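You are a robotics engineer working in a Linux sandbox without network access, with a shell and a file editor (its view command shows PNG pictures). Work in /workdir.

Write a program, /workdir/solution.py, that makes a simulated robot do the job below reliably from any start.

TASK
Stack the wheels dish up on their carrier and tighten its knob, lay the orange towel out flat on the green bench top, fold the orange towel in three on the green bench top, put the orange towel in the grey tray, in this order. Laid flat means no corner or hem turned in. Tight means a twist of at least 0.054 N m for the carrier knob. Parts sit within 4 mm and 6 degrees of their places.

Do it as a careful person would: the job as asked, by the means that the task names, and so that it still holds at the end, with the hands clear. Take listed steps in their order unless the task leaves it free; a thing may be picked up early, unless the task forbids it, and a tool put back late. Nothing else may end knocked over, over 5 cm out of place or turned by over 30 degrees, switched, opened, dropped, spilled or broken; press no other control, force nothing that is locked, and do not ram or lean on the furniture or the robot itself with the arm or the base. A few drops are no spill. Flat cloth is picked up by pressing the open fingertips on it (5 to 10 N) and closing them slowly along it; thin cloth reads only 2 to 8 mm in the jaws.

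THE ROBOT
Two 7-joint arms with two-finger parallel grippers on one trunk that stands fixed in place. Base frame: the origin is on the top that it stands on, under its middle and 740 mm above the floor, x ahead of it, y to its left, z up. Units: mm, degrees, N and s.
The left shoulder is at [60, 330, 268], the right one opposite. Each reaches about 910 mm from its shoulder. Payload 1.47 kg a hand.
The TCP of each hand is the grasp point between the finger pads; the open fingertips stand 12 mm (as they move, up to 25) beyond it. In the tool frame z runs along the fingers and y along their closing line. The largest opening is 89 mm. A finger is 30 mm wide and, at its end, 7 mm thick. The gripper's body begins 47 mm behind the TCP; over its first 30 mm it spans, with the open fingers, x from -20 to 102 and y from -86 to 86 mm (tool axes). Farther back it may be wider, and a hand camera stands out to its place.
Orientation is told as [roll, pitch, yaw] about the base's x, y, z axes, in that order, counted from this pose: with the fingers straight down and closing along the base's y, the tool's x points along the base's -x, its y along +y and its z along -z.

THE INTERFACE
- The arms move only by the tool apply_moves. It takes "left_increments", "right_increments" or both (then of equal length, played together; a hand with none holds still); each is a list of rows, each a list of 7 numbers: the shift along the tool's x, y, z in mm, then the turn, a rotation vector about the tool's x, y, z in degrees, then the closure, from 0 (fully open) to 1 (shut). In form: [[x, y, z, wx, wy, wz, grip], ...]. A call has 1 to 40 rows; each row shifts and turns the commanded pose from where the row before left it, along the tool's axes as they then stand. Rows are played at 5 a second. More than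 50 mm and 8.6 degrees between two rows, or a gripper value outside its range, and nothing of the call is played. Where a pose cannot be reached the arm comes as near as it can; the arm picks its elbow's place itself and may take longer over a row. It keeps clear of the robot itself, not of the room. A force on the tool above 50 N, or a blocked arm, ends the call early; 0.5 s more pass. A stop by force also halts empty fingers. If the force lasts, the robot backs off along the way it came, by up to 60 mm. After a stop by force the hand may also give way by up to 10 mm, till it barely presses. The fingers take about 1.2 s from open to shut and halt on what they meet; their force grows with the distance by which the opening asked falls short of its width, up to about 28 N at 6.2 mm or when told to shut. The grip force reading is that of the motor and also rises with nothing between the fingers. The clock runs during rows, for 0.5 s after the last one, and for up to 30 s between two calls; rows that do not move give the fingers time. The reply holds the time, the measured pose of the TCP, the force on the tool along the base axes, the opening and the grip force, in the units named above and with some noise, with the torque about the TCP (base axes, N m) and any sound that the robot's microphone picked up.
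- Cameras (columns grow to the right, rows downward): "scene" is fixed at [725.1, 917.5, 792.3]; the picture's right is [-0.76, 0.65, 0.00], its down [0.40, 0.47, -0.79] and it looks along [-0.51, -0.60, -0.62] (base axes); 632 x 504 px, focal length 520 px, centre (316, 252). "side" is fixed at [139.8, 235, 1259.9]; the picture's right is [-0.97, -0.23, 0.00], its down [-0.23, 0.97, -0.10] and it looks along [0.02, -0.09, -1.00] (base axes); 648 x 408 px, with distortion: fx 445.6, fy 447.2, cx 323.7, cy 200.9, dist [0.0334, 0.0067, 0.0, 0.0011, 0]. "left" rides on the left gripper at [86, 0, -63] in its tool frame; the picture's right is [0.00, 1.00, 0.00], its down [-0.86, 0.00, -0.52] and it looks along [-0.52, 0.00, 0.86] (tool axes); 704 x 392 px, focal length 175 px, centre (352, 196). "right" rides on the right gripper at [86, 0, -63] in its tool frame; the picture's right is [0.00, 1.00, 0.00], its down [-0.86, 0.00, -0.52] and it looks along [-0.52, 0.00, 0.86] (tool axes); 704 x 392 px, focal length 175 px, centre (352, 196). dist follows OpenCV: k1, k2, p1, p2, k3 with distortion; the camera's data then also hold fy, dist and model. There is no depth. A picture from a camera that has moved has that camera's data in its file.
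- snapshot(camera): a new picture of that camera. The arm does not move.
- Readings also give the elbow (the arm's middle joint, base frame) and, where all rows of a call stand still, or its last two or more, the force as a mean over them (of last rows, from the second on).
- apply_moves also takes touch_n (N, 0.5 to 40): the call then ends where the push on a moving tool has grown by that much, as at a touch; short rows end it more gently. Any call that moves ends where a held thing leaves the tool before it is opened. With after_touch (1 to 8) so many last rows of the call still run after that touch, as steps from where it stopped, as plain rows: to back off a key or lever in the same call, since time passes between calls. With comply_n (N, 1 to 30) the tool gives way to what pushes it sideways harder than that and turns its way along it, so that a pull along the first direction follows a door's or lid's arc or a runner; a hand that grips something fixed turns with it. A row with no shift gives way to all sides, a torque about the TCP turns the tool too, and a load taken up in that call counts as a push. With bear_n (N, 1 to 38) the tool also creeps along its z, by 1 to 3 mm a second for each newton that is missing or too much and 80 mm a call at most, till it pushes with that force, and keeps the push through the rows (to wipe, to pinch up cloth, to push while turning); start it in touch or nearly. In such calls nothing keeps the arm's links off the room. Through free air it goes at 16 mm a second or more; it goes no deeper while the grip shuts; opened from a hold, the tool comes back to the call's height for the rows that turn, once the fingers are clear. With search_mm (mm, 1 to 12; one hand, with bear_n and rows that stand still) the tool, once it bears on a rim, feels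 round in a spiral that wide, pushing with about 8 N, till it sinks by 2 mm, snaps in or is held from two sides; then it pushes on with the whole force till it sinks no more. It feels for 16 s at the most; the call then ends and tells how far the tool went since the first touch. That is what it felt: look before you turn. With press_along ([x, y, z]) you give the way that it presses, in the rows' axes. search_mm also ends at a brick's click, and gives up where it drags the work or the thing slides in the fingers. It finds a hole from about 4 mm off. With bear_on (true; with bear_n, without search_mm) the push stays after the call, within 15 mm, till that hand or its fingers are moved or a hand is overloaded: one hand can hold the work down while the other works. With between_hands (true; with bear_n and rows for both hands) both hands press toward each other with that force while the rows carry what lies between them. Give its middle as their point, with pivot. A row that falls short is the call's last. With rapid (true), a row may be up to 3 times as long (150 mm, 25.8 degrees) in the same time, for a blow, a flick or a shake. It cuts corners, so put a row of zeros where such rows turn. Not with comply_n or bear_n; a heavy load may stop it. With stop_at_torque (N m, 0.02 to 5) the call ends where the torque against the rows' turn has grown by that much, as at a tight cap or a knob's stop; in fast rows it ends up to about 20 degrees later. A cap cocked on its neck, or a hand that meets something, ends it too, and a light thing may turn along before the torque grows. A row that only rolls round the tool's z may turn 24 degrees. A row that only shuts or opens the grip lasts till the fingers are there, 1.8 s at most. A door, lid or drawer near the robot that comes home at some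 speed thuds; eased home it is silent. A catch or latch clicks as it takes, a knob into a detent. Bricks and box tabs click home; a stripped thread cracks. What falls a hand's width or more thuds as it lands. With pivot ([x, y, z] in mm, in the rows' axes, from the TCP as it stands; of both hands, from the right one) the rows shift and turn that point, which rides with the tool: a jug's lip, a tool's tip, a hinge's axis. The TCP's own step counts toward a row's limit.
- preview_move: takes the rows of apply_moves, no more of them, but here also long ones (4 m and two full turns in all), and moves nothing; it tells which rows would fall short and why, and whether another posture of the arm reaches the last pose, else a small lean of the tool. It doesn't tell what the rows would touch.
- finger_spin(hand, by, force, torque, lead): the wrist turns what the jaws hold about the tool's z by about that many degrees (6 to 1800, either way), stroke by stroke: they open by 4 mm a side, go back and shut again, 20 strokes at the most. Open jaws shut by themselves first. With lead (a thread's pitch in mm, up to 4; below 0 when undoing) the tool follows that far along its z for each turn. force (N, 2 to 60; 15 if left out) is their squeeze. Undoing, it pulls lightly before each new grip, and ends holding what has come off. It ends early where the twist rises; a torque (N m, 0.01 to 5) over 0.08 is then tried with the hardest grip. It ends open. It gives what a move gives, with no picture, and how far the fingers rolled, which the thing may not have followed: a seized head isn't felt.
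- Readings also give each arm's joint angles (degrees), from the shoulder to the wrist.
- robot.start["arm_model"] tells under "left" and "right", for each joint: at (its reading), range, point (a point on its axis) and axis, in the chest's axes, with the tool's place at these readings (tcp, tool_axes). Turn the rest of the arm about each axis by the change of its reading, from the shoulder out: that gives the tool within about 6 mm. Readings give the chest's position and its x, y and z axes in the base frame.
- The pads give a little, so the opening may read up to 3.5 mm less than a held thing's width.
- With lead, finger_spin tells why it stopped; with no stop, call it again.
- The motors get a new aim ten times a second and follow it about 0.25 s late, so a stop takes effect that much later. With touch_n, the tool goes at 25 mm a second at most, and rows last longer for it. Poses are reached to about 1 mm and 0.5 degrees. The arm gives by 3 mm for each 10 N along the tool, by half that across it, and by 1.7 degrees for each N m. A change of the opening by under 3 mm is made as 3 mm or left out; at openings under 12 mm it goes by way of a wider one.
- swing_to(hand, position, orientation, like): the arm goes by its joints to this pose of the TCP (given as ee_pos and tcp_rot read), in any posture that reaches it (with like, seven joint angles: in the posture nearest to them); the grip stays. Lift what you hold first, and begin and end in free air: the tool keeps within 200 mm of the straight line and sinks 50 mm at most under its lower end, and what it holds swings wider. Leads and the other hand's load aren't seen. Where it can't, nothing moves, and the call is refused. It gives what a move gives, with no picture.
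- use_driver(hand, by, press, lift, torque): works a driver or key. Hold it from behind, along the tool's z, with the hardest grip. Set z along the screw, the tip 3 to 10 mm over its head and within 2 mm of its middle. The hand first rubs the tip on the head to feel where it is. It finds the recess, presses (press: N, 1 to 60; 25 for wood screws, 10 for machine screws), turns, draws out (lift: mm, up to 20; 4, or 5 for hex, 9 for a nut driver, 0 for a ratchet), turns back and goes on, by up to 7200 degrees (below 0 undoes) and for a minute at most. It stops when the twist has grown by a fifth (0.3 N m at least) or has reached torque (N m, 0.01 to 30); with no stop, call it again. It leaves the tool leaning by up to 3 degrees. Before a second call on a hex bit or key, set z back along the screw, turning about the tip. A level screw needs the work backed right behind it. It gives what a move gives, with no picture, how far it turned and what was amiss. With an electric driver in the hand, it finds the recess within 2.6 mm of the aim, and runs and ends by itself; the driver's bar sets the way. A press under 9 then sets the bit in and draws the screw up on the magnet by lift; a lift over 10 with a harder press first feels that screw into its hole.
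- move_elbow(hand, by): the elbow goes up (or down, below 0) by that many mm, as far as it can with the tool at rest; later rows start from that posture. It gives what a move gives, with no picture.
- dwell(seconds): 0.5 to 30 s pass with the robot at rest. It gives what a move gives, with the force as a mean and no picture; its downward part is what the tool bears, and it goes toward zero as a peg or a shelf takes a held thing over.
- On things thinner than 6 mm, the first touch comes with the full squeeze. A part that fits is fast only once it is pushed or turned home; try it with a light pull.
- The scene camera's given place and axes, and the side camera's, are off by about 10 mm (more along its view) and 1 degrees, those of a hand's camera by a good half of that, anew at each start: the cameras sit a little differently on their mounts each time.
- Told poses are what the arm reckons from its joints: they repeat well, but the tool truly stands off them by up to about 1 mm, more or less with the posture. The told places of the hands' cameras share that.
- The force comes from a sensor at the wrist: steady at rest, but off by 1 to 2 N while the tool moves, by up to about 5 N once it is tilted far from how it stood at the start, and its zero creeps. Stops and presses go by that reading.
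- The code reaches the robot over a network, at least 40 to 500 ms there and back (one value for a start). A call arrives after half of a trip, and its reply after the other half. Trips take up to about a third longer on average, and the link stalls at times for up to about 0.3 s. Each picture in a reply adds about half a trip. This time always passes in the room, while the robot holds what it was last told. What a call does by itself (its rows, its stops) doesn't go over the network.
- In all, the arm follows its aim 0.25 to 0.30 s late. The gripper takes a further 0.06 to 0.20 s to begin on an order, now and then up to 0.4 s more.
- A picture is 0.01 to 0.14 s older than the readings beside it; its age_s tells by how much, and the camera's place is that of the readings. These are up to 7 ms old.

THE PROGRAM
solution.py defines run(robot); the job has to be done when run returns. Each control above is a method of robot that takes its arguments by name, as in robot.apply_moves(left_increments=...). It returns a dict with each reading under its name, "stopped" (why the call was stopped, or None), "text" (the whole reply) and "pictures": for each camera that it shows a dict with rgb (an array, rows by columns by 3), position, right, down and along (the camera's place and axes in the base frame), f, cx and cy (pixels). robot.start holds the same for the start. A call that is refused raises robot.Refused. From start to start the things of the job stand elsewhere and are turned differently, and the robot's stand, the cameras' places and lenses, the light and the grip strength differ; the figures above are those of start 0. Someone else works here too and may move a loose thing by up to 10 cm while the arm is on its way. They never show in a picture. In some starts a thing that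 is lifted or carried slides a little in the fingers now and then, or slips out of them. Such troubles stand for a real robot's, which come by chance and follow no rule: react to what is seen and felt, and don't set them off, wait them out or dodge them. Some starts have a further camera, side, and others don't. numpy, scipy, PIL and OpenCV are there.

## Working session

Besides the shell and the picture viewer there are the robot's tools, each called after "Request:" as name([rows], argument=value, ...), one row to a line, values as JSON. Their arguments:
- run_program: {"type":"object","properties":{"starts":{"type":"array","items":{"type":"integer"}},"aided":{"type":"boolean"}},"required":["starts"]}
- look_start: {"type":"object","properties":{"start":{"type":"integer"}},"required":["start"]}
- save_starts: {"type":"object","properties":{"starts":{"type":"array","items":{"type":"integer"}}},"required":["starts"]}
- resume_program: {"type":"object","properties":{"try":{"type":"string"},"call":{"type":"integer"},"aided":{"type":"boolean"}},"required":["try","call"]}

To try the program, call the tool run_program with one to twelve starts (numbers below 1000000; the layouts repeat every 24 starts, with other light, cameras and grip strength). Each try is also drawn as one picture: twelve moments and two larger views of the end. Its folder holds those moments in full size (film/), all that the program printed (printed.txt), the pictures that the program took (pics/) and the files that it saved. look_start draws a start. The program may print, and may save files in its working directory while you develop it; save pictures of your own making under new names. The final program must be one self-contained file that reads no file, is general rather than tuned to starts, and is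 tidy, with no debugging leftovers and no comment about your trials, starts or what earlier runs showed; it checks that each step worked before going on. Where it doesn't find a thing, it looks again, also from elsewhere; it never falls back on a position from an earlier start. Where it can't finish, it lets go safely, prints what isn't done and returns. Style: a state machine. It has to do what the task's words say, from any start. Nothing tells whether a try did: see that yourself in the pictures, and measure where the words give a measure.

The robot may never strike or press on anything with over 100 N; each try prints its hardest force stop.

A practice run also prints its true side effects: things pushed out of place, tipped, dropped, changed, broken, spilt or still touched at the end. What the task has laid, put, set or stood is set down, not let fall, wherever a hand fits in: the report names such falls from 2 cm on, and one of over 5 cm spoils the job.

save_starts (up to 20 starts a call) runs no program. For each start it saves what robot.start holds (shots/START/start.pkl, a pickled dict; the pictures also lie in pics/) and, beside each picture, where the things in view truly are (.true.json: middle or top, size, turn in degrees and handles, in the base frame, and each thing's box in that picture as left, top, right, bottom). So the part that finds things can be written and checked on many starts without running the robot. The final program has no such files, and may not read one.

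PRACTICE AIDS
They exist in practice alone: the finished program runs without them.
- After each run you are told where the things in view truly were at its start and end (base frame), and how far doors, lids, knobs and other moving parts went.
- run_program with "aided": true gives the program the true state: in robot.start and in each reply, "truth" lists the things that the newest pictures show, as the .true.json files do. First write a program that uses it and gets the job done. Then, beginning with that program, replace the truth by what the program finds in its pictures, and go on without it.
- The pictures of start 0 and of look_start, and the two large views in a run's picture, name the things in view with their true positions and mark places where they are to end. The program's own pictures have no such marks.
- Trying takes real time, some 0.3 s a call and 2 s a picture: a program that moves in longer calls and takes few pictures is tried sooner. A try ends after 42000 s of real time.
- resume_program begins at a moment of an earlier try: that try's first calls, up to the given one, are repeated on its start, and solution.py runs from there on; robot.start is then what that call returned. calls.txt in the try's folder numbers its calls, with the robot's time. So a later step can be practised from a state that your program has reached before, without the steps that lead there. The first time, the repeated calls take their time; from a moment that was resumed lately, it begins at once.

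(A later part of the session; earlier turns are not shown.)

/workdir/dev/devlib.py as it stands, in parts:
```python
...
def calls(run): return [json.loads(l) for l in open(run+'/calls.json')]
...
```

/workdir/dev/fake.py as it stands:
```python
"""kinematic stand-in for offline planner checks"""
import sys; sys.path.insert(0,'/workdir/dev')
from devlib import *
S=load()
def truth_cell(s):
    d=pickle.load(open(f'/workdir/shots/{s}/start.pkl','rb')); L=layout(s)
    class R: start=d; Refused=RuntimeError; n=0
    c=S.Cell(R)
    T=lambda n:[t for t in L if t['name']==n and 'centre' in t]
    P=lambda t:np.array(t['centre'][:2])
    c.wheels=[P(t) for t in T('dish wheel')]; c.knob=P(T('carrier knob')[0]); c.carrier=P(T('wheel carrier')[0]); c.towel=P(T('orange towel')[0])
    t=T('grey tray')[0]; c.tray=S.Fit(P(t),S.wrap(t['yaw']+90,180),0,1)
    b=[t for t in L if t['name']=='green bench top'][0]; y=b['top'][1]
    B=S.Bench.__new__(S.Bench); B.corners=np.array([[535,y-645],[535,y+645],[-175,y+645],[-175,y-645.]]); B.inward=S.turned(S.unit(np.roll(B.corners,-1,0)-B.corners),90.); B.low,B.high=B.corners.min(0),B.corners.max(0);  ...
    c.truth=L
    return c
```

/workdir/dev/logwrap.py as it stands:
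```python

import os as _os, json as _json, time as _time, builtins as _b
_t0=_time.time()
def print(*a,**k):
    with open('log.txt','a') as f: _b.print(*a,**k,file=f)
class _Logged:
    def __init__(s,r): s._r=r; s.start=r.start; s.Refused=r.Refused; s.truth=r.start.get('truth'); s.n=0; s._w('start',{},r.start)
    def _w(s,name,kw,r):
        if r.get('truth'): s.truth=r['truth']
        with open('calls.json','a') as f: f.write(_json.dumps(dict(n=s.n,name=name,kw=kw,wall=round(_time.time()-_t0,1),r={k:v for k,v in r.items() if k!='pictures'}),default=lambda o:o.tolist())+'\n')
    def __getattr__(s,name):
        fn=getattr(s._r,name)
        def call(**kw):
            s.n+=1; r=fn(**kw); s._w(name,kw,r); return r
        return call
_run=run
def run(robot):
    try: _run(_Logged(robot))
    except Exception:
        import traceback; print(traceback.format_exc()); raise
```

```bash
cd /workdir; cat src/d_wheels.py; cat dev/build.sh dev/xb.sh dev/x10.py; ls runs | tail -30
```

```text
# ------------------------------------------------------------------------- the wheels and knob

class State(Enum):
    SURVEY = auto()
    CHECK_CARRIER = auto()
    PICK_PART = auto()
    SET_ASIDE = auto()
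    BRING_OVER_ROD = auto()
    THREAD_WHEEL = auto()
    START_KNOB = auto()
    TIGHTEN_KNOB = auto()
    CHECK_TOWEL = auto()
    LIFT_TOWEL = auto()
    LAY_TOWEL = auto()
    SMOOTH_TOWEL = auto()
    FOLD_TOWEL = auto()
    SCOOP_TOWEL = auto()
    STOW_TOWEL = auto()
    CHECK_TRAY = auto()
    FREE_HANDS = auto()
    DONE = auto()


# A kind of part: its size, where its middle lies in the jaws, and how wide they open round it.
Part = namedtuple("Part", "name radius height offset opening mask")
WHEEL = Part("wheel", WHEEL_RADIUS, WHEEL_HEIGHT, (-1.0, 0.0, 18.5), OPEN, View.hub_mask)
KNOB = Part("knob", KNOB_RADIUS, KNOB_HEIGHT, (0.0, 0.0, 20.0), 62.0, View.knob_mask)
Grasp = namedtuple("Grasp", "part hand tilt")

ROD_CLEARING_TILT = 22.0  # lets the rod pass the palm while the lower two wheels go down
ANY_TILT = (0.0, 11.0, -12.0, ROD_CLEARING_TILT, -25.0, 32.0)
KNOB_TORQUE = 0.08
KNOB_GRIP_LEVEL = STACK_TOP + 32.0  # keeps the fingertips off the top wheel
THREAD_TURNS = 6.3


def grasp_offset(grasp):
    """Where the part's middle lies in the tool frame; a steep grasp keeps the fingertips off the bench."""
    part, slant = grasp.part, math.radians(abs(grasp.tilt))
    deepest = (part.height / 2 - 2.5 - 15.0 * math.sin(slant)) / math.cos(slant)
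    return part.offset[:2] + (max(part.offset[2], tip_length(2 * part.radius) - deepest),)


def grasp_pose(grasp, place, bottom, heading):
    """The pose(s) that hold the part level over the place, with its underside at the given height."""
    middle = at_height(place, bottom + grasp.part.height / 2)
    return pose_holding(middle, grasp_offset(grasp), heading, compass(heading) * grasp.tilt)


def attempt_key(grasp, place):
    return (grasp, *np.round(place / 40.0))


class CarrierWork:
    """The states that stack the wheels and screw the knob down."""

    def __init__(self, cell):
        self.cell, self.arms = cell, cell.arms
        self.grasp = self.picked_at = None
        self.attempts = Counter()  # of each grasp at each place, since the last part went on
        self.knob_is_on = self.knob_is_tight = False

    # Planning.

    def best_heading(self, grasp, place, bottoms):
        """(room, heading) for holding the part over the place at each of the heights."""
        headings = azimuth(grasp.hand, place) + HEADINGS
        present = self.arms.aim[grasp.hand][3]
        headings[np.abs(headings - present).argmin()] = np.clip(present, headings[0], headings[-1])
        poses = np.stack([grasp_pose(grasp, place, bottom, headings) for bottom in bottoms])
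        blocks = self.cell.blocks(but=place)
        room = Body(grasp.hand, poses, grasp.part.opening).room(blocks).min(0)
        score = np.minimum(room, 24.0) - 0.02 * np.abs(headings - present)
        if self.cell.towel is not None:
            heap = Block(self.cell.towel, 140.0, 60.0)
            score += 0.1 * np.minimum(heap.distance(point_on(poses[0], CAMERA)) - 30.0, 0.0)
        return room[score.argmax()], headings[score.argmax()]

    def pick_heading(self, grasp, place):
        return self.best_heading(grasp, place, (0.0, 50.0))

    def rod_heading(self, grasp):
        seat = FOOT_HEIGHT + self.cell.stacked * WHEEL_HEIGHT
        return self.best_heading(grasp, self.cell.carrier, (seat, ROD_TOP + 20.0))

    def tilts_for_rod(self):
        if self.cell.stacked == WHEEL_COUNT:
            return (0.0,)
        return (ROD_CLEARING_TILT,) if self.cell.stacked < 2 else ANY_TILT[:-1]

    def choose_spot(self):
        """A free spot where the held part can be set down, and taken up again for the rod."""
        cell, part = self.cell, self.grasp.part
        onward = max((Grasp(part, hand, tilt) for hand in HANDS for tilt in self.tilts_for_rod()),
                     key=lambda grasp: self.rod_heading(grasp)[0])
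        spots = level_grid((130.0, -260.0), (471.0, 521.0), 20.0, 0.0).reshape(-1, 3)[:, :2]
        free = cell.clearance(spots)
        if cell.towel is not None:
            free = np.minimum(free, length(spots - cell.towel) - 140.0)
        reach = np.maximum(*[np.abs(length(spots - SHOULDER[grasp.hand][:2]) - 450.0) for grasp in (self.grasp, onward)])
        merit = np.minimum(free, 85.0) - 0.03 * length(spots - MID_BENCH) - 0.5 * np.maximum(reach - 190.0, 0.0)
        return max(spots[np.argsort(-merit)[:15]],
                   key=lambda spot: min(self.pick_heading(self.grasp, spot)[0], self.pick_heading(onward, spot)[0], 10.0))

    def choose_grasp(self):
        """(grasp, place, whether the part can go to the rod in that grasp)."""
        part, places = (KNOB, [self.cell.knob]) if self.cell.stacked == WHEEL_COUNT else (WHEEL, self.cell.wheels)
        grasps = [Grasp(part, hand, tilt) for hand in HANDS for tilt in ANY_TILT]
        at_rod = {grasp: self.rod_heading(grasp)[0] for grasp in grasps if grasp.tilt in self.tilts_for_rod()}
        enough = min(max(at_rod.values()) - 1.0, 6.0)
        options = []
        for grasp in grasps:
            for place in places:
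                room = self.pick_heading(grasp, place)[0]
                direct = at_rod.get(grasp, -math.inf) >= enough and room >= 4.0
                score = (100.0 * direct + min(room, at_rod[grasp] if direct else room, 20.0) - 0.1 * abs(grasp.tilt)
                         - 0.01 * length(place - self.cell.carrier) - 0.005 * length(place - self.arms.aim[grasp.hand][:2])
                         - 60.0 * max(self.attempts[attempt_key(grasp, place)] - 1, 0))
                options.append((score, grasp, place, direct))
        return max(options, key=lambda option: option[0])[1:]

    # Sensing.

    def holds_part(self):
        grasp = self.grasp
        return bool(grasp) and self.arms.holds(grasp.hand) and abs(self.arms.width(grasp.hand) - 2 * grasp.part.radius) < 5.0

    def place_in_jaws(self, view):
        """The pixel in the middle of the held part's coloured face."""
        face = point_on(self.arms.pose(self.grasp.hand), np.add(grasp_offset(self.grasp), (0, 0, -10)))
        return patch_middle(self.grasp.part.mask(view), view.project(face))

    def underside(self):
        return point_on(self.arms.pose(self.grasp.hand), grasp_offset(self.grasp))[2] - self.grasp.part.height / 2

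    def lower_to(self, bottom, step, force):
        hand = self.grasp.hand
        drop = self.underside() - bottom + self.arms.aim[hand][2] - self.arms.pose(hand)[2]
        return self.arms.move(hand, raised(self.arms.aim[hand], -drop), step=step, touch_n=force)

    def let_go(self, rise):
        hand, opening = self.grasp.hand, min(2 * self.grasp.part.radius + 22.0, OPEN)
        self.arms.move(hand, self.arms.aim[hand], raised(self.arms.aim[hand], rise), opening=opening, step=25.0)

    # States.

    def check_carrier(self):
        cell = self.cell
        view = cell.look_down_on([cell.carrier], 205.0, hands=[self.grasp.hand] if self.grasp else HANDS)
        if not cell.see_carrier(view):
            raise Setback("the carrier is not where it was")
        self.knob_is_on = any(ring_share(view, view.knob_mask(), cell.carrier, 10.0, STACK_TOP + KNOB_HEIGHT + rise) > 0.7
                              for rise in (0.0, 8.0)) and cell.stacked == WHEEL_COUNT
        if self.knob_is_on:
            return State.CHECK_TOWEL if self.knob_is_tight else State.TIGHTEN_KNOB
        cell.stacked, self.knob_is_tight = count_stack(view, cell.carrier), False
        if cell.stacked < WHEEL_COUNT and not cell.wheels:
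            raise Setback("no loose wheel is in view")
        if cell.stacked == WHEEL_COUNT and cell.knob is None:
            raise Setback("the knob is not in view")
        return State.PICK_PART

    def pick_part(self):
        cell, arms = self.cell, self.arms
        grasp, place, direct = self.choose_grasp()
        part, hand = grasp.part, grasp.hand
        heading = self.pick_heading(grasp, place)[1]
        self.attempts[attempt_key(grasp, place)] += 1
        cell.go({hand: grasp_pose(grasp, place, 42.0, heading)}, opening=part.opening)
        seen = (cell.see_wheel if part is WHEEL else cell.see_knob)(hand, place)
        if seen is None:
            raise Setback(f"the {part.name} is not where it was")
        if length(seen - place) > 9.0:
            return State.PICK_PART
        self.grasp, pose = grasp, grasp_pose(grasp, seen, 0.0, heading)
        arms.settle(hand, raised(pose, 24.0))
        if arms.move(hand, raised(arms.aim[hand], -24.0), step=5.0, touch_n=4.0):
            arms.move(hand, raised(pose, 42.0))
            return State.PICK_PART
        arms.grip(hand, 0.0)
        if not self.holds_part():
            self.let_go(42.0)
            return State.PICK_PART
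        self.picked_at = self.place_in_jaws(cell.look(hand))
        cell.wheels = [wheel for wheel in cell.wheels if length(wheel - seen) > 1.0]
        cell.knob = None if part is KNOB else cell.knob
        arms.move(hand, raised(pose, 50.0), step=20.0)
        return State.BRING_OVER_ROD if direct else State.SET_ASIDE

    def set_aside(self):
        """Set the part down, to take it up anew."""
        if not self.holds_part():
            raise Setback(f"the {self.grasp.part.name} slipped out")
        cell, grasp, spot = self.cell, self.grasp, self.choose_spot()
        cell.go({grasp.hand: grasp_pose(grasp, spot, 45.0, self.pick_heading(grasp, spot)[1])}, load=grasp.part.radius)
        self.lower_to(12.0, 5.0, 6.0)
        self.lower_to(-8.0, 2.0, 3.0)
        self.let_go(60.0)
        if grasp.part is WHEEL:
            cell.wheels.append(spot)
        else:
            cell.knob = spot
        return State.CHECK_CARRIER

    def bring_over_rod(self):
        if not self.holds_part():
            raise Setback(f"the {self.grasp.part.name} slipped out")
        cell, grasp = self.cell, self.grasp
        expected, heading = cell.carrier, self.rod_heading(grasp)[1]
        cell.go({grasp.hand: grasp_pose(grasp, expected, ROD_TOP + 24.0, heading)}, load=grasp.part.radius)
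        view = cell.look(grasp.hand)
        slid = length(self.place_in_jaws(view) - self.picked_at)
        print("DEV slid", slid, self.picked_at)
        if slid > 3.0 + 0.5 * len(self.attempts) ** 1.5 or not cell.see_carrier(view):
            return State.SET_ASIDE
        if length(cell.carrier - expected) > 9.0:
            return State.BRING_OVER_ROD
        self.arms.settle(grasp.hand, grasp_pose(grasp, cell.carrier, ROD_TOP + 5.0, heading))
        return State.THREAD_WHEEL if grasp.part is WHEEL else State.START_KNOB

    def thread_wheel(self):
        arms, hand = self.arms, self.grasp.hand
        seat = FOOT_HEIGHT + self.cell.stacked * WHEEL_HEIGHT
        over_rod = arms.aim[hand][2] + 19.0
        if self.lower_to(max(ROD_TOP - 24.0, seat + 6.0), 3.0, 4.0) and self.holds_part():
            arms.move(hand, *[arms.aim[hand]] * 5, bear_n=8.0, search_mm=5.0)
        for force in (10.0, 14.0, 18.0, 22.0):
            if self.holds_part() and self.underside() > seat + 7.0:
                self.lower_to(seat + 4.0, 5.0, force)
        if self.holds_part() and self.underside() > seat + 1.0:
            self.lower_to(seat - 2.0, 1.5, 4.0)
        if not self.holds_part():
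            self.let_go(over_rod - arms.aim[hand][2])
            raise Setback("the wheel slipped out")
        if self.underside() > seat + 12.0:
            arms.move(hand, raised(arms.aim[hand], over_rod - arms.aim[hand][2]), step=10.0)
            return State.SET_ASIDE
        self.let_go(over_rod - arms.aim[hand][2])
        self.attempts.clear()
        return State.CHECK_CARRIER

    def start_knob(self):
        """Set the knob on the rod and run it most of the way down, in long strokes of the wrist."""
        arms, hand = self.arms, self.grasp.hand
        last, first = self.stroke_range(hand, arms.aim[hand])
        self.roll_to(first, arms.aim[hand][2])
        touched = self.lower_to(ROD_TOP - 8.0, 1.5, 3.0)
        if not self.holds_part():
            raise Setback("the knob slipped out")
        if not touched:
            arms.move(hand, raised(arms.aim[hand], 32.0))
            return State.SET_ASIDE
        to_turn = 360.0 * (THREAD_TURNS - 0.5)
        while True:
            stroke = min(first - last, to_turn)
            to_turn -= stroke
            stopped = self.roll_to(first - stroke, arms.aim[hand][2] - THREAD_PITCH * stroke / 360.0,
                                   stop_at_torque=2.0 * KNOB_TORQUE)
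            arms.grip(hand, 2 * KNOB_RADIUS + 15.0)
            if stopped or min(stroke, to_turn) < 45.0:
                return State.TIGHTEN_KNOB
            self.roll_to(first, max(arms.aim[hand][2], KNOB_GRIP_LEVEL))
            arms.grip(hand, 0.0)
            if not self.holds_part():
                self.let_go(40.0)
                raise Setback("the knob came off the rod")

    def tighten_knob(self):
        cell, arms = self.cell, self.arms
        self.grasp = self.grasp if self.grasp and self.grasp.part is KNOB else max(
            (Grasp(KNOB, hand, 0.0) for hand in HANDS), key=lambda grasp: self.rod_heading(grasp)[0])
        hand = self.grasp.hand
        if length(arms.aim[hand][:2] - cell.carrier) > 4.0 or self.underside() > ROD_TOP + 10.0:
            over = grasp_pose(self.grasp, cell.carrier, ROD_TOP + 30.0, self.rod_heading(self.grasp)[1])
            cell.go({hand: over}, opening=KNOB.opening)
            arms.settle(hand, over)
            self.lower_to(STACK_TOP + 3.0, 5.0, 4.0)
        self.roll_to(np.mean(self.stroke_range(hand, arms.aim[hand])), KNOB_GRIP_LEVEL)
        reply = cell.robot.finger_spin(hand=hand, by=900, force=15, torque=KNOB_TORQUE, lead=THREAD_PITCH)
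        arms.take_over(reply, hand)
        self.knob_is_tight = "twist" in (reply["stopped"] or "")
        self.let_go(40.0)
        return State.CHECK_CARRIER

    def stroke_range(self, hand, pose):
        """The least and greatest heading to which the upright hand can roll freely at this pose."""
        turns = np.arange(-360.0, 361.0, 6.0)
        poses = np.tile(pose, (len(turns), 1))
        poses[:, 3] += turns
        room = Body(hand, poses, 2 * KNOB_RADIUS + 15.0).room(self.cell.blocks(but=self.cell.carrier))
        barred = turns[room < min(room[len(turns) // 2] - 10.0, 8.0)]
        return pose[3] + barred[barred < 0].max() + 6.0, pose[3] + barred[barred > 0].min() - 6.0

    def roll_to(self, heading, z, **options):
        pose = self.arms.aim[self.grasp.hand].copy()
        pose[2:4] = z, heading
        return self.arms.move(self.grasp.hand, pose, turn=23.0, rapid=True, **options)
#!/bin/bash
# build.sh dev|final
cd /workdir
if [ "$1" = final ]; then cat src/[a-z]_*.py | grep -v '"DEV\|# DEV' > solution.py; else cat src/[a-z]_*.py dev/logwrap.py $2 > solution.py; fi
python3 -m py_compile solution.py && wc -l solution.py
#!/bin/bash
# xb.sh xfile : dev build for resume_program
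cd /workdir; (echo -n "_M="; sed s/false/False/g dev/mounts.json; echo; cat dev/resume.py $1) > tmp/x.py; dev/build.sh dev tmp/x.py
def _run(robot):
    job=_job(robot,3); cell,tw=job.cell,job.towel
    t=_T(robot,'flat'); cell.towel=np.array(t['centre'][:2]); tw.shape=Oblong(cell.towel,72.,355.,254.); tw.drags=1; tw.lifts=20
    state=State.CHECK_TOWEL
    for k in range(12):
        print('DEV',state.name,robot.n); new=job.step(state); _T(robot,state.name); 
        if new in (State.DONE,State.LIFT_TOWEL,State.FREE_HANDS) or state is State.CHECK_TRAY: break
        state=new
008_start1
008_start14
008_start15
008_start17
008_start18
008_start2
008_start3
008_start4
008_start6
008_start7
008_start9
009_start3
010_start3
011_start3
012_start3
013_start3
014_start3
015_start3
016_start100
016_start102
016_start110
016_start111
016_start113
016_start114
016_start7
016_start9
016_start96
016_start97
016_start98
016_start99
```

```bash
cd /workdir; ls runs/016_start96; cat dev/logwrap.py; cat dev/tale.py; for d in runs/016_start* runs/01[2-5]_start3; do echo -n "$d: "; grep -h "DEV scoop" $d/printed.txt $d/log.txt 2>/dev/null | awk '{printf "%s ", $3}'; echo; done
```

```text
calls.json
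calls.txt
film.png
log.txt
printed.txt
solution.py

import os as _os, json as _json, time as _time, builtins as _b
_t0=_time.time()
def print(*a,**k):
    with open('log.txt','a') as f: _b.print(*a,**k,file=f)
class _Logged:
    def __init__(s,r): s._r=r; s.start=r.start; s.Refused=r.Refused; s.truth=r.start.get('truth'); s.n=0; s._w('start',{},r.start)
    def _w(s,name,kw,r):
        if r.get('truth'): s.truth=r['truth']
        with open('calls.json','a') as f: f.write(_json.dumps(dict(n=s.n,name=name,kw=kw,wall=round(_time.time()-_t0,1),r={k:v for k,v in r.items() if k!='pictures'}),default=lambda o:o.tolist())+'\n')
    def __getattr__(s,name):
        fn=getattr(s._r,name)
        def call(**kw):
            s.n+=1; r=fn(**kw); s._w(name,kw,r); return r
        return call
_run=run
def run(robot):
    try: _run(_Logged(robot))
    except Exception:
        import traceback; print(traceback.format_exc()); raise
"""tale.py RUN starts: one compact line per towel cycle"""
import sys,re
for s in sys.argv[2:]:
    out=[];on=False
    for l in open(f'/workdir/runs/{sys.argv[1]}_start{s}/log.txt'):
        w=re.sub(r'[\[\],]',' ',l).split()
        if not w: continue
        if w[0]!='DEV': out.append('{'+l.strip()[:70]+'}'); continue
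        k=w[1]
        if k=='CHECK_TOWEL' and not on: on=True; out.append('@%s'%w[3])
        if k=='LIFT_TOWEL': out.append('|#'+w[2])
        elif k=='outline' and on: out.append('%d'%float(w[7]))
        elif k=='widths': out.append(('' if len(w)==4 else 'one')+('miss' if min(map(float,w[2:]))<1.15 else ''))
        elif k=='site': out.append('s%d'%float(w[5]))
        elif k=='side' and w[2]=='flip': out.append('FLIP')
        elif k=='flat': out.append('(%d)'%round(float(w[4])))
        elif k=='drag': out.append('d%d'%float(w[3]))
        elif k=='FOLD_TOWEL': out.append('FOLD#'+w[2])
        elif k=='SCOOP_TOWEL': out.append('SC#'+w[2])
        elif k=='scoop': out.append('w'+w[2])
        elif k=='shape': out.append('%dx%d'%(float(w[2]),float(w[3])))
        elif k=='STOW_TOWEL': out.append('STOW#'+w[2])
        elif k in('tray','carrier') and w[2]=='moved': out.append(k+'-moved')
    print(s,' '.join(filter(None,out)))
runs/016_start100: 
runs/016_start102: 
runs/016_start110: 4.8 12.0 10.8 4.8 5.2 11.2 7.2 7.2 
runs/016_start111: 6.8 6.8 
runs/016_start113: 9.5 9.2 
runs/016_start114: 11.9 6.3 5.3 7.3 7.3 
runs/016_start7: 
runs/016_start9: 
runs/016_start96: 8.2 8.2 
runs/016_start97: 5.3 4.3 12.7 4.7 11.5 5.9 5.3 
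runs/016_start98: 
runs/016_start99: 
runs/012_start3: 
runs/013_start3: 
runs/014_start3: 
runs/015_start3: 13.2 5.9 5.9 
```

```bash
cd /workdir; cat dev/ed.py; cat dev/dryall.sh; sed -n 1,60p dev/dry.py; cat dev/show.py | head -30
```

```text
def sub(path,*pairs):
    p='/workdir/src/'+path; s=open(p).read()
    for a,b in zip(pairs[::2],pairs[1::2]):
        if isinstance(a,tuple):
            i=s.index(a[0]); j=s.index(a[1],i+1) if a[1] else len(s); s=s[:i]+b+s[j:]
        else:
            assert s.count(a)==1,(s.count(a),a); s=s.replace(a,b)
    open(p,'w').write(s)
#!/bin/bash
cd /workdir
(timeout 550 python3 dev/dry.py q 0 1 2 3 4 5 6 7 8 9 > tmp/d1.txt 2>&1 &  timeout 550 python3 dev/dry.py q 10 11 12 13 14 15 16 17 18 19 > tmp/d2.txt 2>&1; wait); cat tmp/d1.txt tmp/d2.txt | sed 's/_TOWEL//g' | cut -c1-260
import sys; sys.path.insert(0,'/workdir/dev')
from fakebot import *
KEEP={k:v for k,v in vars(S.TowelWork).items() if callable(v)}
V=json.load(open('/workdir/tmp/towelviews.json'))
for st in map(int,sys.argv[2:]):
    if 'X' in os.environ:
        for k,v in KEEP.items(): setattr(S.TowelWork,k,v)
        os.environ['ST']=str(st); S._os=os; exec(open(os.environ['X']).read(),S.__dict__)
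    c=truth_cell(st); c.wheels=[]; c.knob=None; c.stacked=4; F=Fake(c,c.robot.start); c.robot=c.arms.robot=F; T=S.TowelWork(c); log=[]
    S.print=(lambda *a:print(*a)) if sys.argv[1]=='v' else (lambda *a:log.append(a[1]) if a[0]=='DEV carry' else log.append('D%d/%d'%a[2:]) if a[0]=='DEV drag' else log.append('F%d/%d/%d'%a[1:4]) if a[0]=='DEV fold' else log.append('S'+' '.join(map(str,a[1:]))) if a[0]=='DEV stow' else log.append(a[1]) if a[0]=='DEV side' else None)
    F.poly=S.Outline(S.View(pic(V[str(st)])),c.towel).points if str(st) in V else np.array([t for t in c.truth if 'towel' in t['name']][0]['corners'])[:,:2]
    state=S.State.CHECK_TOWEL; R=lambda o:S.oblong_corners(o,1.5)[[0,2,3,1]]; t0=time.time()
    for k in range(40):
        F.state=state.name
        try: new=getattr(T,state.name.lower())()
        except S.Setback as e:
            print(st,state.name,e); tb=e.__traceback__
            while tb.tb_next: tb=tb.tb_next
            L=tb.tb_frame.f_locals
            if 'late' in L:
                print('WHY',c.arms.aim,L['goals'],{h:round(v[0]) for h,v in L['late'].items()},{h:round(v[0]) for h,v in L.get('early',{}).items()})
                for h,v in {**L['late'],**L.get('early',{})}.items(): b=S.Body(h,v[1],L['wide'][h]); print(h,b.room(c.blocks()).round(),b.gap_to(L['now'][S.OTHER[h]]).round())
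            break
        if state.name=='LAY_TOWEL': F.poly=R(S.choose_site(c,357.,255.))
        if state.name=='FOLD_TOWEL': F.poly=R(S.Oblong(c.towel,T.shape.angle,258,119))
        if state.name=='STOW_TOWEL': F.poly=R(S.Oblong(c.tray.centre,c.tray.angle,255,119))
        state=new
        if state.name=='DONE': break
    print(st,state.name,k,'calls',F.n,'elbows',getattr(F,'el',0),'t %.0f cpu %.0f'%(F.t,time.time()-t0),' '.join(map(str,log)),F.warn or '',flush=True)
import sys; sys.path.insert(0,'/workdir/dev')
from devlib import *
run=glob.glob('/workdir/runs/'+sys.argv[1])[0]; a,b=int(sys.argv[2]),int(sys.argv[3]); hs=sys.argv[4] if len(sys.argv)>4 else 'lr'; J='j' in hs
I=lambda v:'['+' '.join('%.0f'%x for x in v)+']'
F=lambda v:'['+' '.join('%.1f'%x for x in v)+']'
for c in calls(run):
    if not a<=c['n']<=b: continue
    r=c['r']; kw={k:(len(v) if 'incr' in k else v) for k,v in c['kw'].items()}; kw=' '.join(f"{k.replace('_increments','')}={v}" for k,v in kw.items())
    if c['name']=='snapshot':
        print(c['n'],'snap',kw,[ (t['name'][-7:],I(t['centre']),t.get('tilt'),t.get('yaw')) for t in r.get('truth',[]) if 'centre' in t and 'tray' not in t['name'] and 'towel' not in t['name']] if 't' in hs else '',
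              [([I(p) for p in t['own_corners']],t['lies_open'],t['top_z']) for t in r.get('truth',[]) if 'towel' in t['name']] if 'c' in hs else ''); continue
    o=f"{c['n']} t={r['clock']:.0f} {c['name'][:6]} {kw}"
    for h in('left','right'):
        if h[0] in hs and (h in kw or c['name']!='apply_moves'): o+=f" |{h[0]} {F(r[h+'_ee_pos'])} {I(r[h+'_tcp_rot'])} w{r[h+'_gripper_width']}"+(f" J{I(r[h+'_joint angles'])} E{I(r[h+'_elbow'])}" if J else f" F{F(r[h+'_contact_force'])} Tz{r[h+'_wrist_torque'][2]} g{r[h+'_finger_force']:.0f}")
    print(o,(r['stopped'] or '')[:70], '; '.join(l[:200] for l in r['text'].split('\n') if not l.startswith(('left_','right_','chest','clock','stopped','hardest','stops so')) and 'joints allow' not in l))
```

```bash
cd /workdir; cat > tmp/j3.py <<'E'
import sys; sys.path.insert(0,'/workdir/dev')
from devlib import *
for s in (96,97,111,114,110,98,99,100,102,113,7,9):
    C=calls(f'/workdir/runs/016_start{s}'); out=[]
    for h in ('left','right'):
        v=[(c['r']['clock'],c['r'][h+'_joint angles'][2]) for c in C if h+'_joint angles' in c['r'] and c['r']['clock']<800]
        a=np.abs([x[1] for x in v]); 
        seg=[]; on=False
        for t,j in v:
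            if abs(j)>50 and not on: on=True; t0=t; m=j
            elif on and abs(j)>50: m=j if abs(j)>abs(m) else m
            elif on: on=False; seg.append('%d-%d:%d'%(t0,t,m))
        if on: seg.append('%d-:%d'%(t0,m))
        out.append(h[0]+' '+' '.join(seg))
    print(s,' | '.join(out))
E
python3 tmp/j3.py; sed -n 1,80p dev/fakebot.py
```

```text
96 l 146-149:52 358-366:-51 407-414:-51 461-472:-51 482-496:-60 524-530:-68 | r 26-307:-52
97 l 533-536:-53 578-579:53 753-765:-59 | r 350-355:-51 527-541:-61 655-663:-61 710-724:-61 729-735:-55 740-757:-76
111 l 49-62:112 282-284:51 300-386:165 | r 359-365:-56
114 l 328-349:-81 383-498:-80 572-576:-52 619-626:-50 778-780:-57 784-787:-53 790-794:-54 796-798:-69 | r 390-395:58 399-403:56 406-410:56 414-418:58 422-426:58 429-433:58 437-442:57 447-450:58 454-458:58 493-494:60 734-751:58
110 l 53-57:52 65-66:51 71-74:53 318-329:-61 375-385:-60 456-474:-54 | r 19-21:55 389-391:51 398-404:51 435-452:74 460-470:77 478-480:57 483-489:58 500-675:141
98 l 315-317:61 374-386:-50 407-418:-61 474-510:-59 | r 148-:167
99 l 34-36:50 50-316:79 334-358:58 506-508:51 606-614:52 785-791:56 796-:52 | r 21-22:50 47-52:52 61-83:72 88-:170
100 l 123-126:57 715-725:-58 | r 21-26:51 489-494:62 524-527:53 530-536:67 737-742:51 757-760:51
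102 l 367-376:-68 394-395:-54 397-407:-53 434-449:-59 478-498:-66 511-522:-52 661-670:-69 | r 518-536:-59 728-770:-55
113 l 0-2:-62 11-31:-54 63-118:72 200-382:114 467-476:-64 493-508:-65 533-535:-61 | r 29-48:-57 221-227:52 232-237:53 242-247:52 252-257:53 262-267:51 272-277:52 282-287:51 568-571:-63 730-741:-50 777-791:-61
7 l 0-2:-51 416-425:-62 665-683:-64 701-716:-65 | r 31-111:-60 128-319:-66
9 l 0-2:-57 18-39:-58 | r 0-2:-62 330-336:-66 339-341:-50 347-352:-51
"""kinematic dry run of the towel states (no physics): catches coding errors and reach trouble"""
import sys,time; sys.path.insert(0,'/workdir/dev')
from fake import *
from scipy.spatial.transform import Rotation as Rot
class Fake:
    Refused=RuntimeError; state=""
    def __init__(s,c,start):
        s.c=c; s.start=start; s.n=0; s.t=0; s.L=c.arms.linkage; s.q={h:np.array(start[h+'_joint angles'],float) for h in S.HANDS}
        s.p={h:c.arms.aim[h][:3].copy() for h in S.HANDS}; s.R={h:S.axes_of(c.arms.aim[h]) for h in S.HANDS}; s.w={h:88.9 for h in S.HANDS}; s.warn=set()
        s.rng={h:np.array(start['arm_model'][h]['range']) for h in S.HANDS}
    def ik(s,h,null=0):
        for k in range(4):
            P,A,t,R=s.L[h].frames(s.q[h]); e=np.r_[s.p[h]-t,Rot.from_matrix(s.R[h]@R.T).as_rotvec()]; J=np.vstack([np.cross(A,t-P).T,A.T]); Ji=np.linalg.pinv(J)
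            g=np.r_[np.cross(A[:3],P[3]-P[:3])[:,2],0,0,0,0]; d=(np.eye(7)-Ji@J)@g
            s.q[h]+=np.degrees(Ji@e).clip(-30,30)+null*np.clip(d/20,-2,2)
        if np.linalg.norm(e[:3])>5: s.warn.add(f'{h} unreachable {s.state}')
        for j in np.flatnonzero((s.q[h]<s.rng[h][:,0])|(s.q[h]>s.rng[h][:,1])): s.warn.add(f'{h} joint{j+1} {s.state}')
    def reply(s,stop=None):
        s.n+=1; r=dict(stopped=stop,clock=round(s.t))
        for h in S.HANDS:
            r.update({h+'_ee_pos':list(s.p[h]),h+'_tcp_rot':Rot.from_matrix(s.R[h]*[-1,1,-1]).as_euler('xyz',degrees=True),h+'_gripper_width':max(s.w[h],8. if s.state in('SCOOP_TOWEL','STOW_TOWEL') else 2.),h+'_contact_force':[0,0,6. if s.p[h][2]<45 else 0],h+'_joint angles':list(s.q[h])})
        return r
    def move_elbow(s,hand,by):
        for k in range(15): s.ik(hand,1)
        s.el=getattr(s,'el',0)+1; return s.reply()
    def swing_to(s,hand,position,orientation,like):
        s.q[hand]=np.array(like,float); s.p[hand]=np.array(position); s.R[hand]=Rot.from_euler('xyz',orientation,degrees=True).as_matrix()*[-1,1,-1]
        w=set(s.warn)
        for k in range(4): s.ik(hand)
        s.warn=w|{'swing '+s.state}; return s.reply()
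    def apply_moves(s,**k):
        rows={h:k[h+'_increments'] for h in S.HANDS if h+'_increments' in k}; n=len(next(iter(rows.values()))); s.t+=.8; f=3 if k.get('rapid') else 1
        for i in range(n):
            s.t+=.2
            for h,r in rows.items():
                r=np.array(r[i]); assert np.linalg.norm(r[:3])<=50*f and np.linalg.norm(r[3:6])<=8.6*f,r
                s.p[h]+=s.R[h]@r[:3]; s.R[h]=s.R[h]@Rot.from_rotvec(r[3:6],degrees=True).as_matrix(); s.w[h]=88.9*(1-r[6]); s.ik(h)
            if k.get('touch_n')==2 and np.linalg.norm(s.p['left']-s.p['right'])>230: return s.reply('force')
        return s.reply()
    def snapshot(s,camera):
        if camera=='scene': return
        s.n+=1; R=s.R[camera]; d=dict(position=s.p[camera]+R@[86,0,-63],right=R[:,1],down=R@[-.856,0,-.517],along=R@[-.517,0,.856],f=175,cx=352,cy=196,rgb=np.zeros((392,704,3),np.uint8))
        v=S.View(d); im=d['rgb']; im[:]=(110,160,120); t=s.c.tray
        for P,z,col in((S.oblong_corners(S.Oblong(t.centre,t.angle,330,200))[[0,2,3,1]],25,(120,120,120)),(s.poly,2,(190,80,40))):
            cv2.fillPoly(im,[(v.project(np.c_[P,np.full(len(P),z)])*16).astype(np.int32)],col,cv2.LINE_AA,4)
        return dict(pictures={camera:d})
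```

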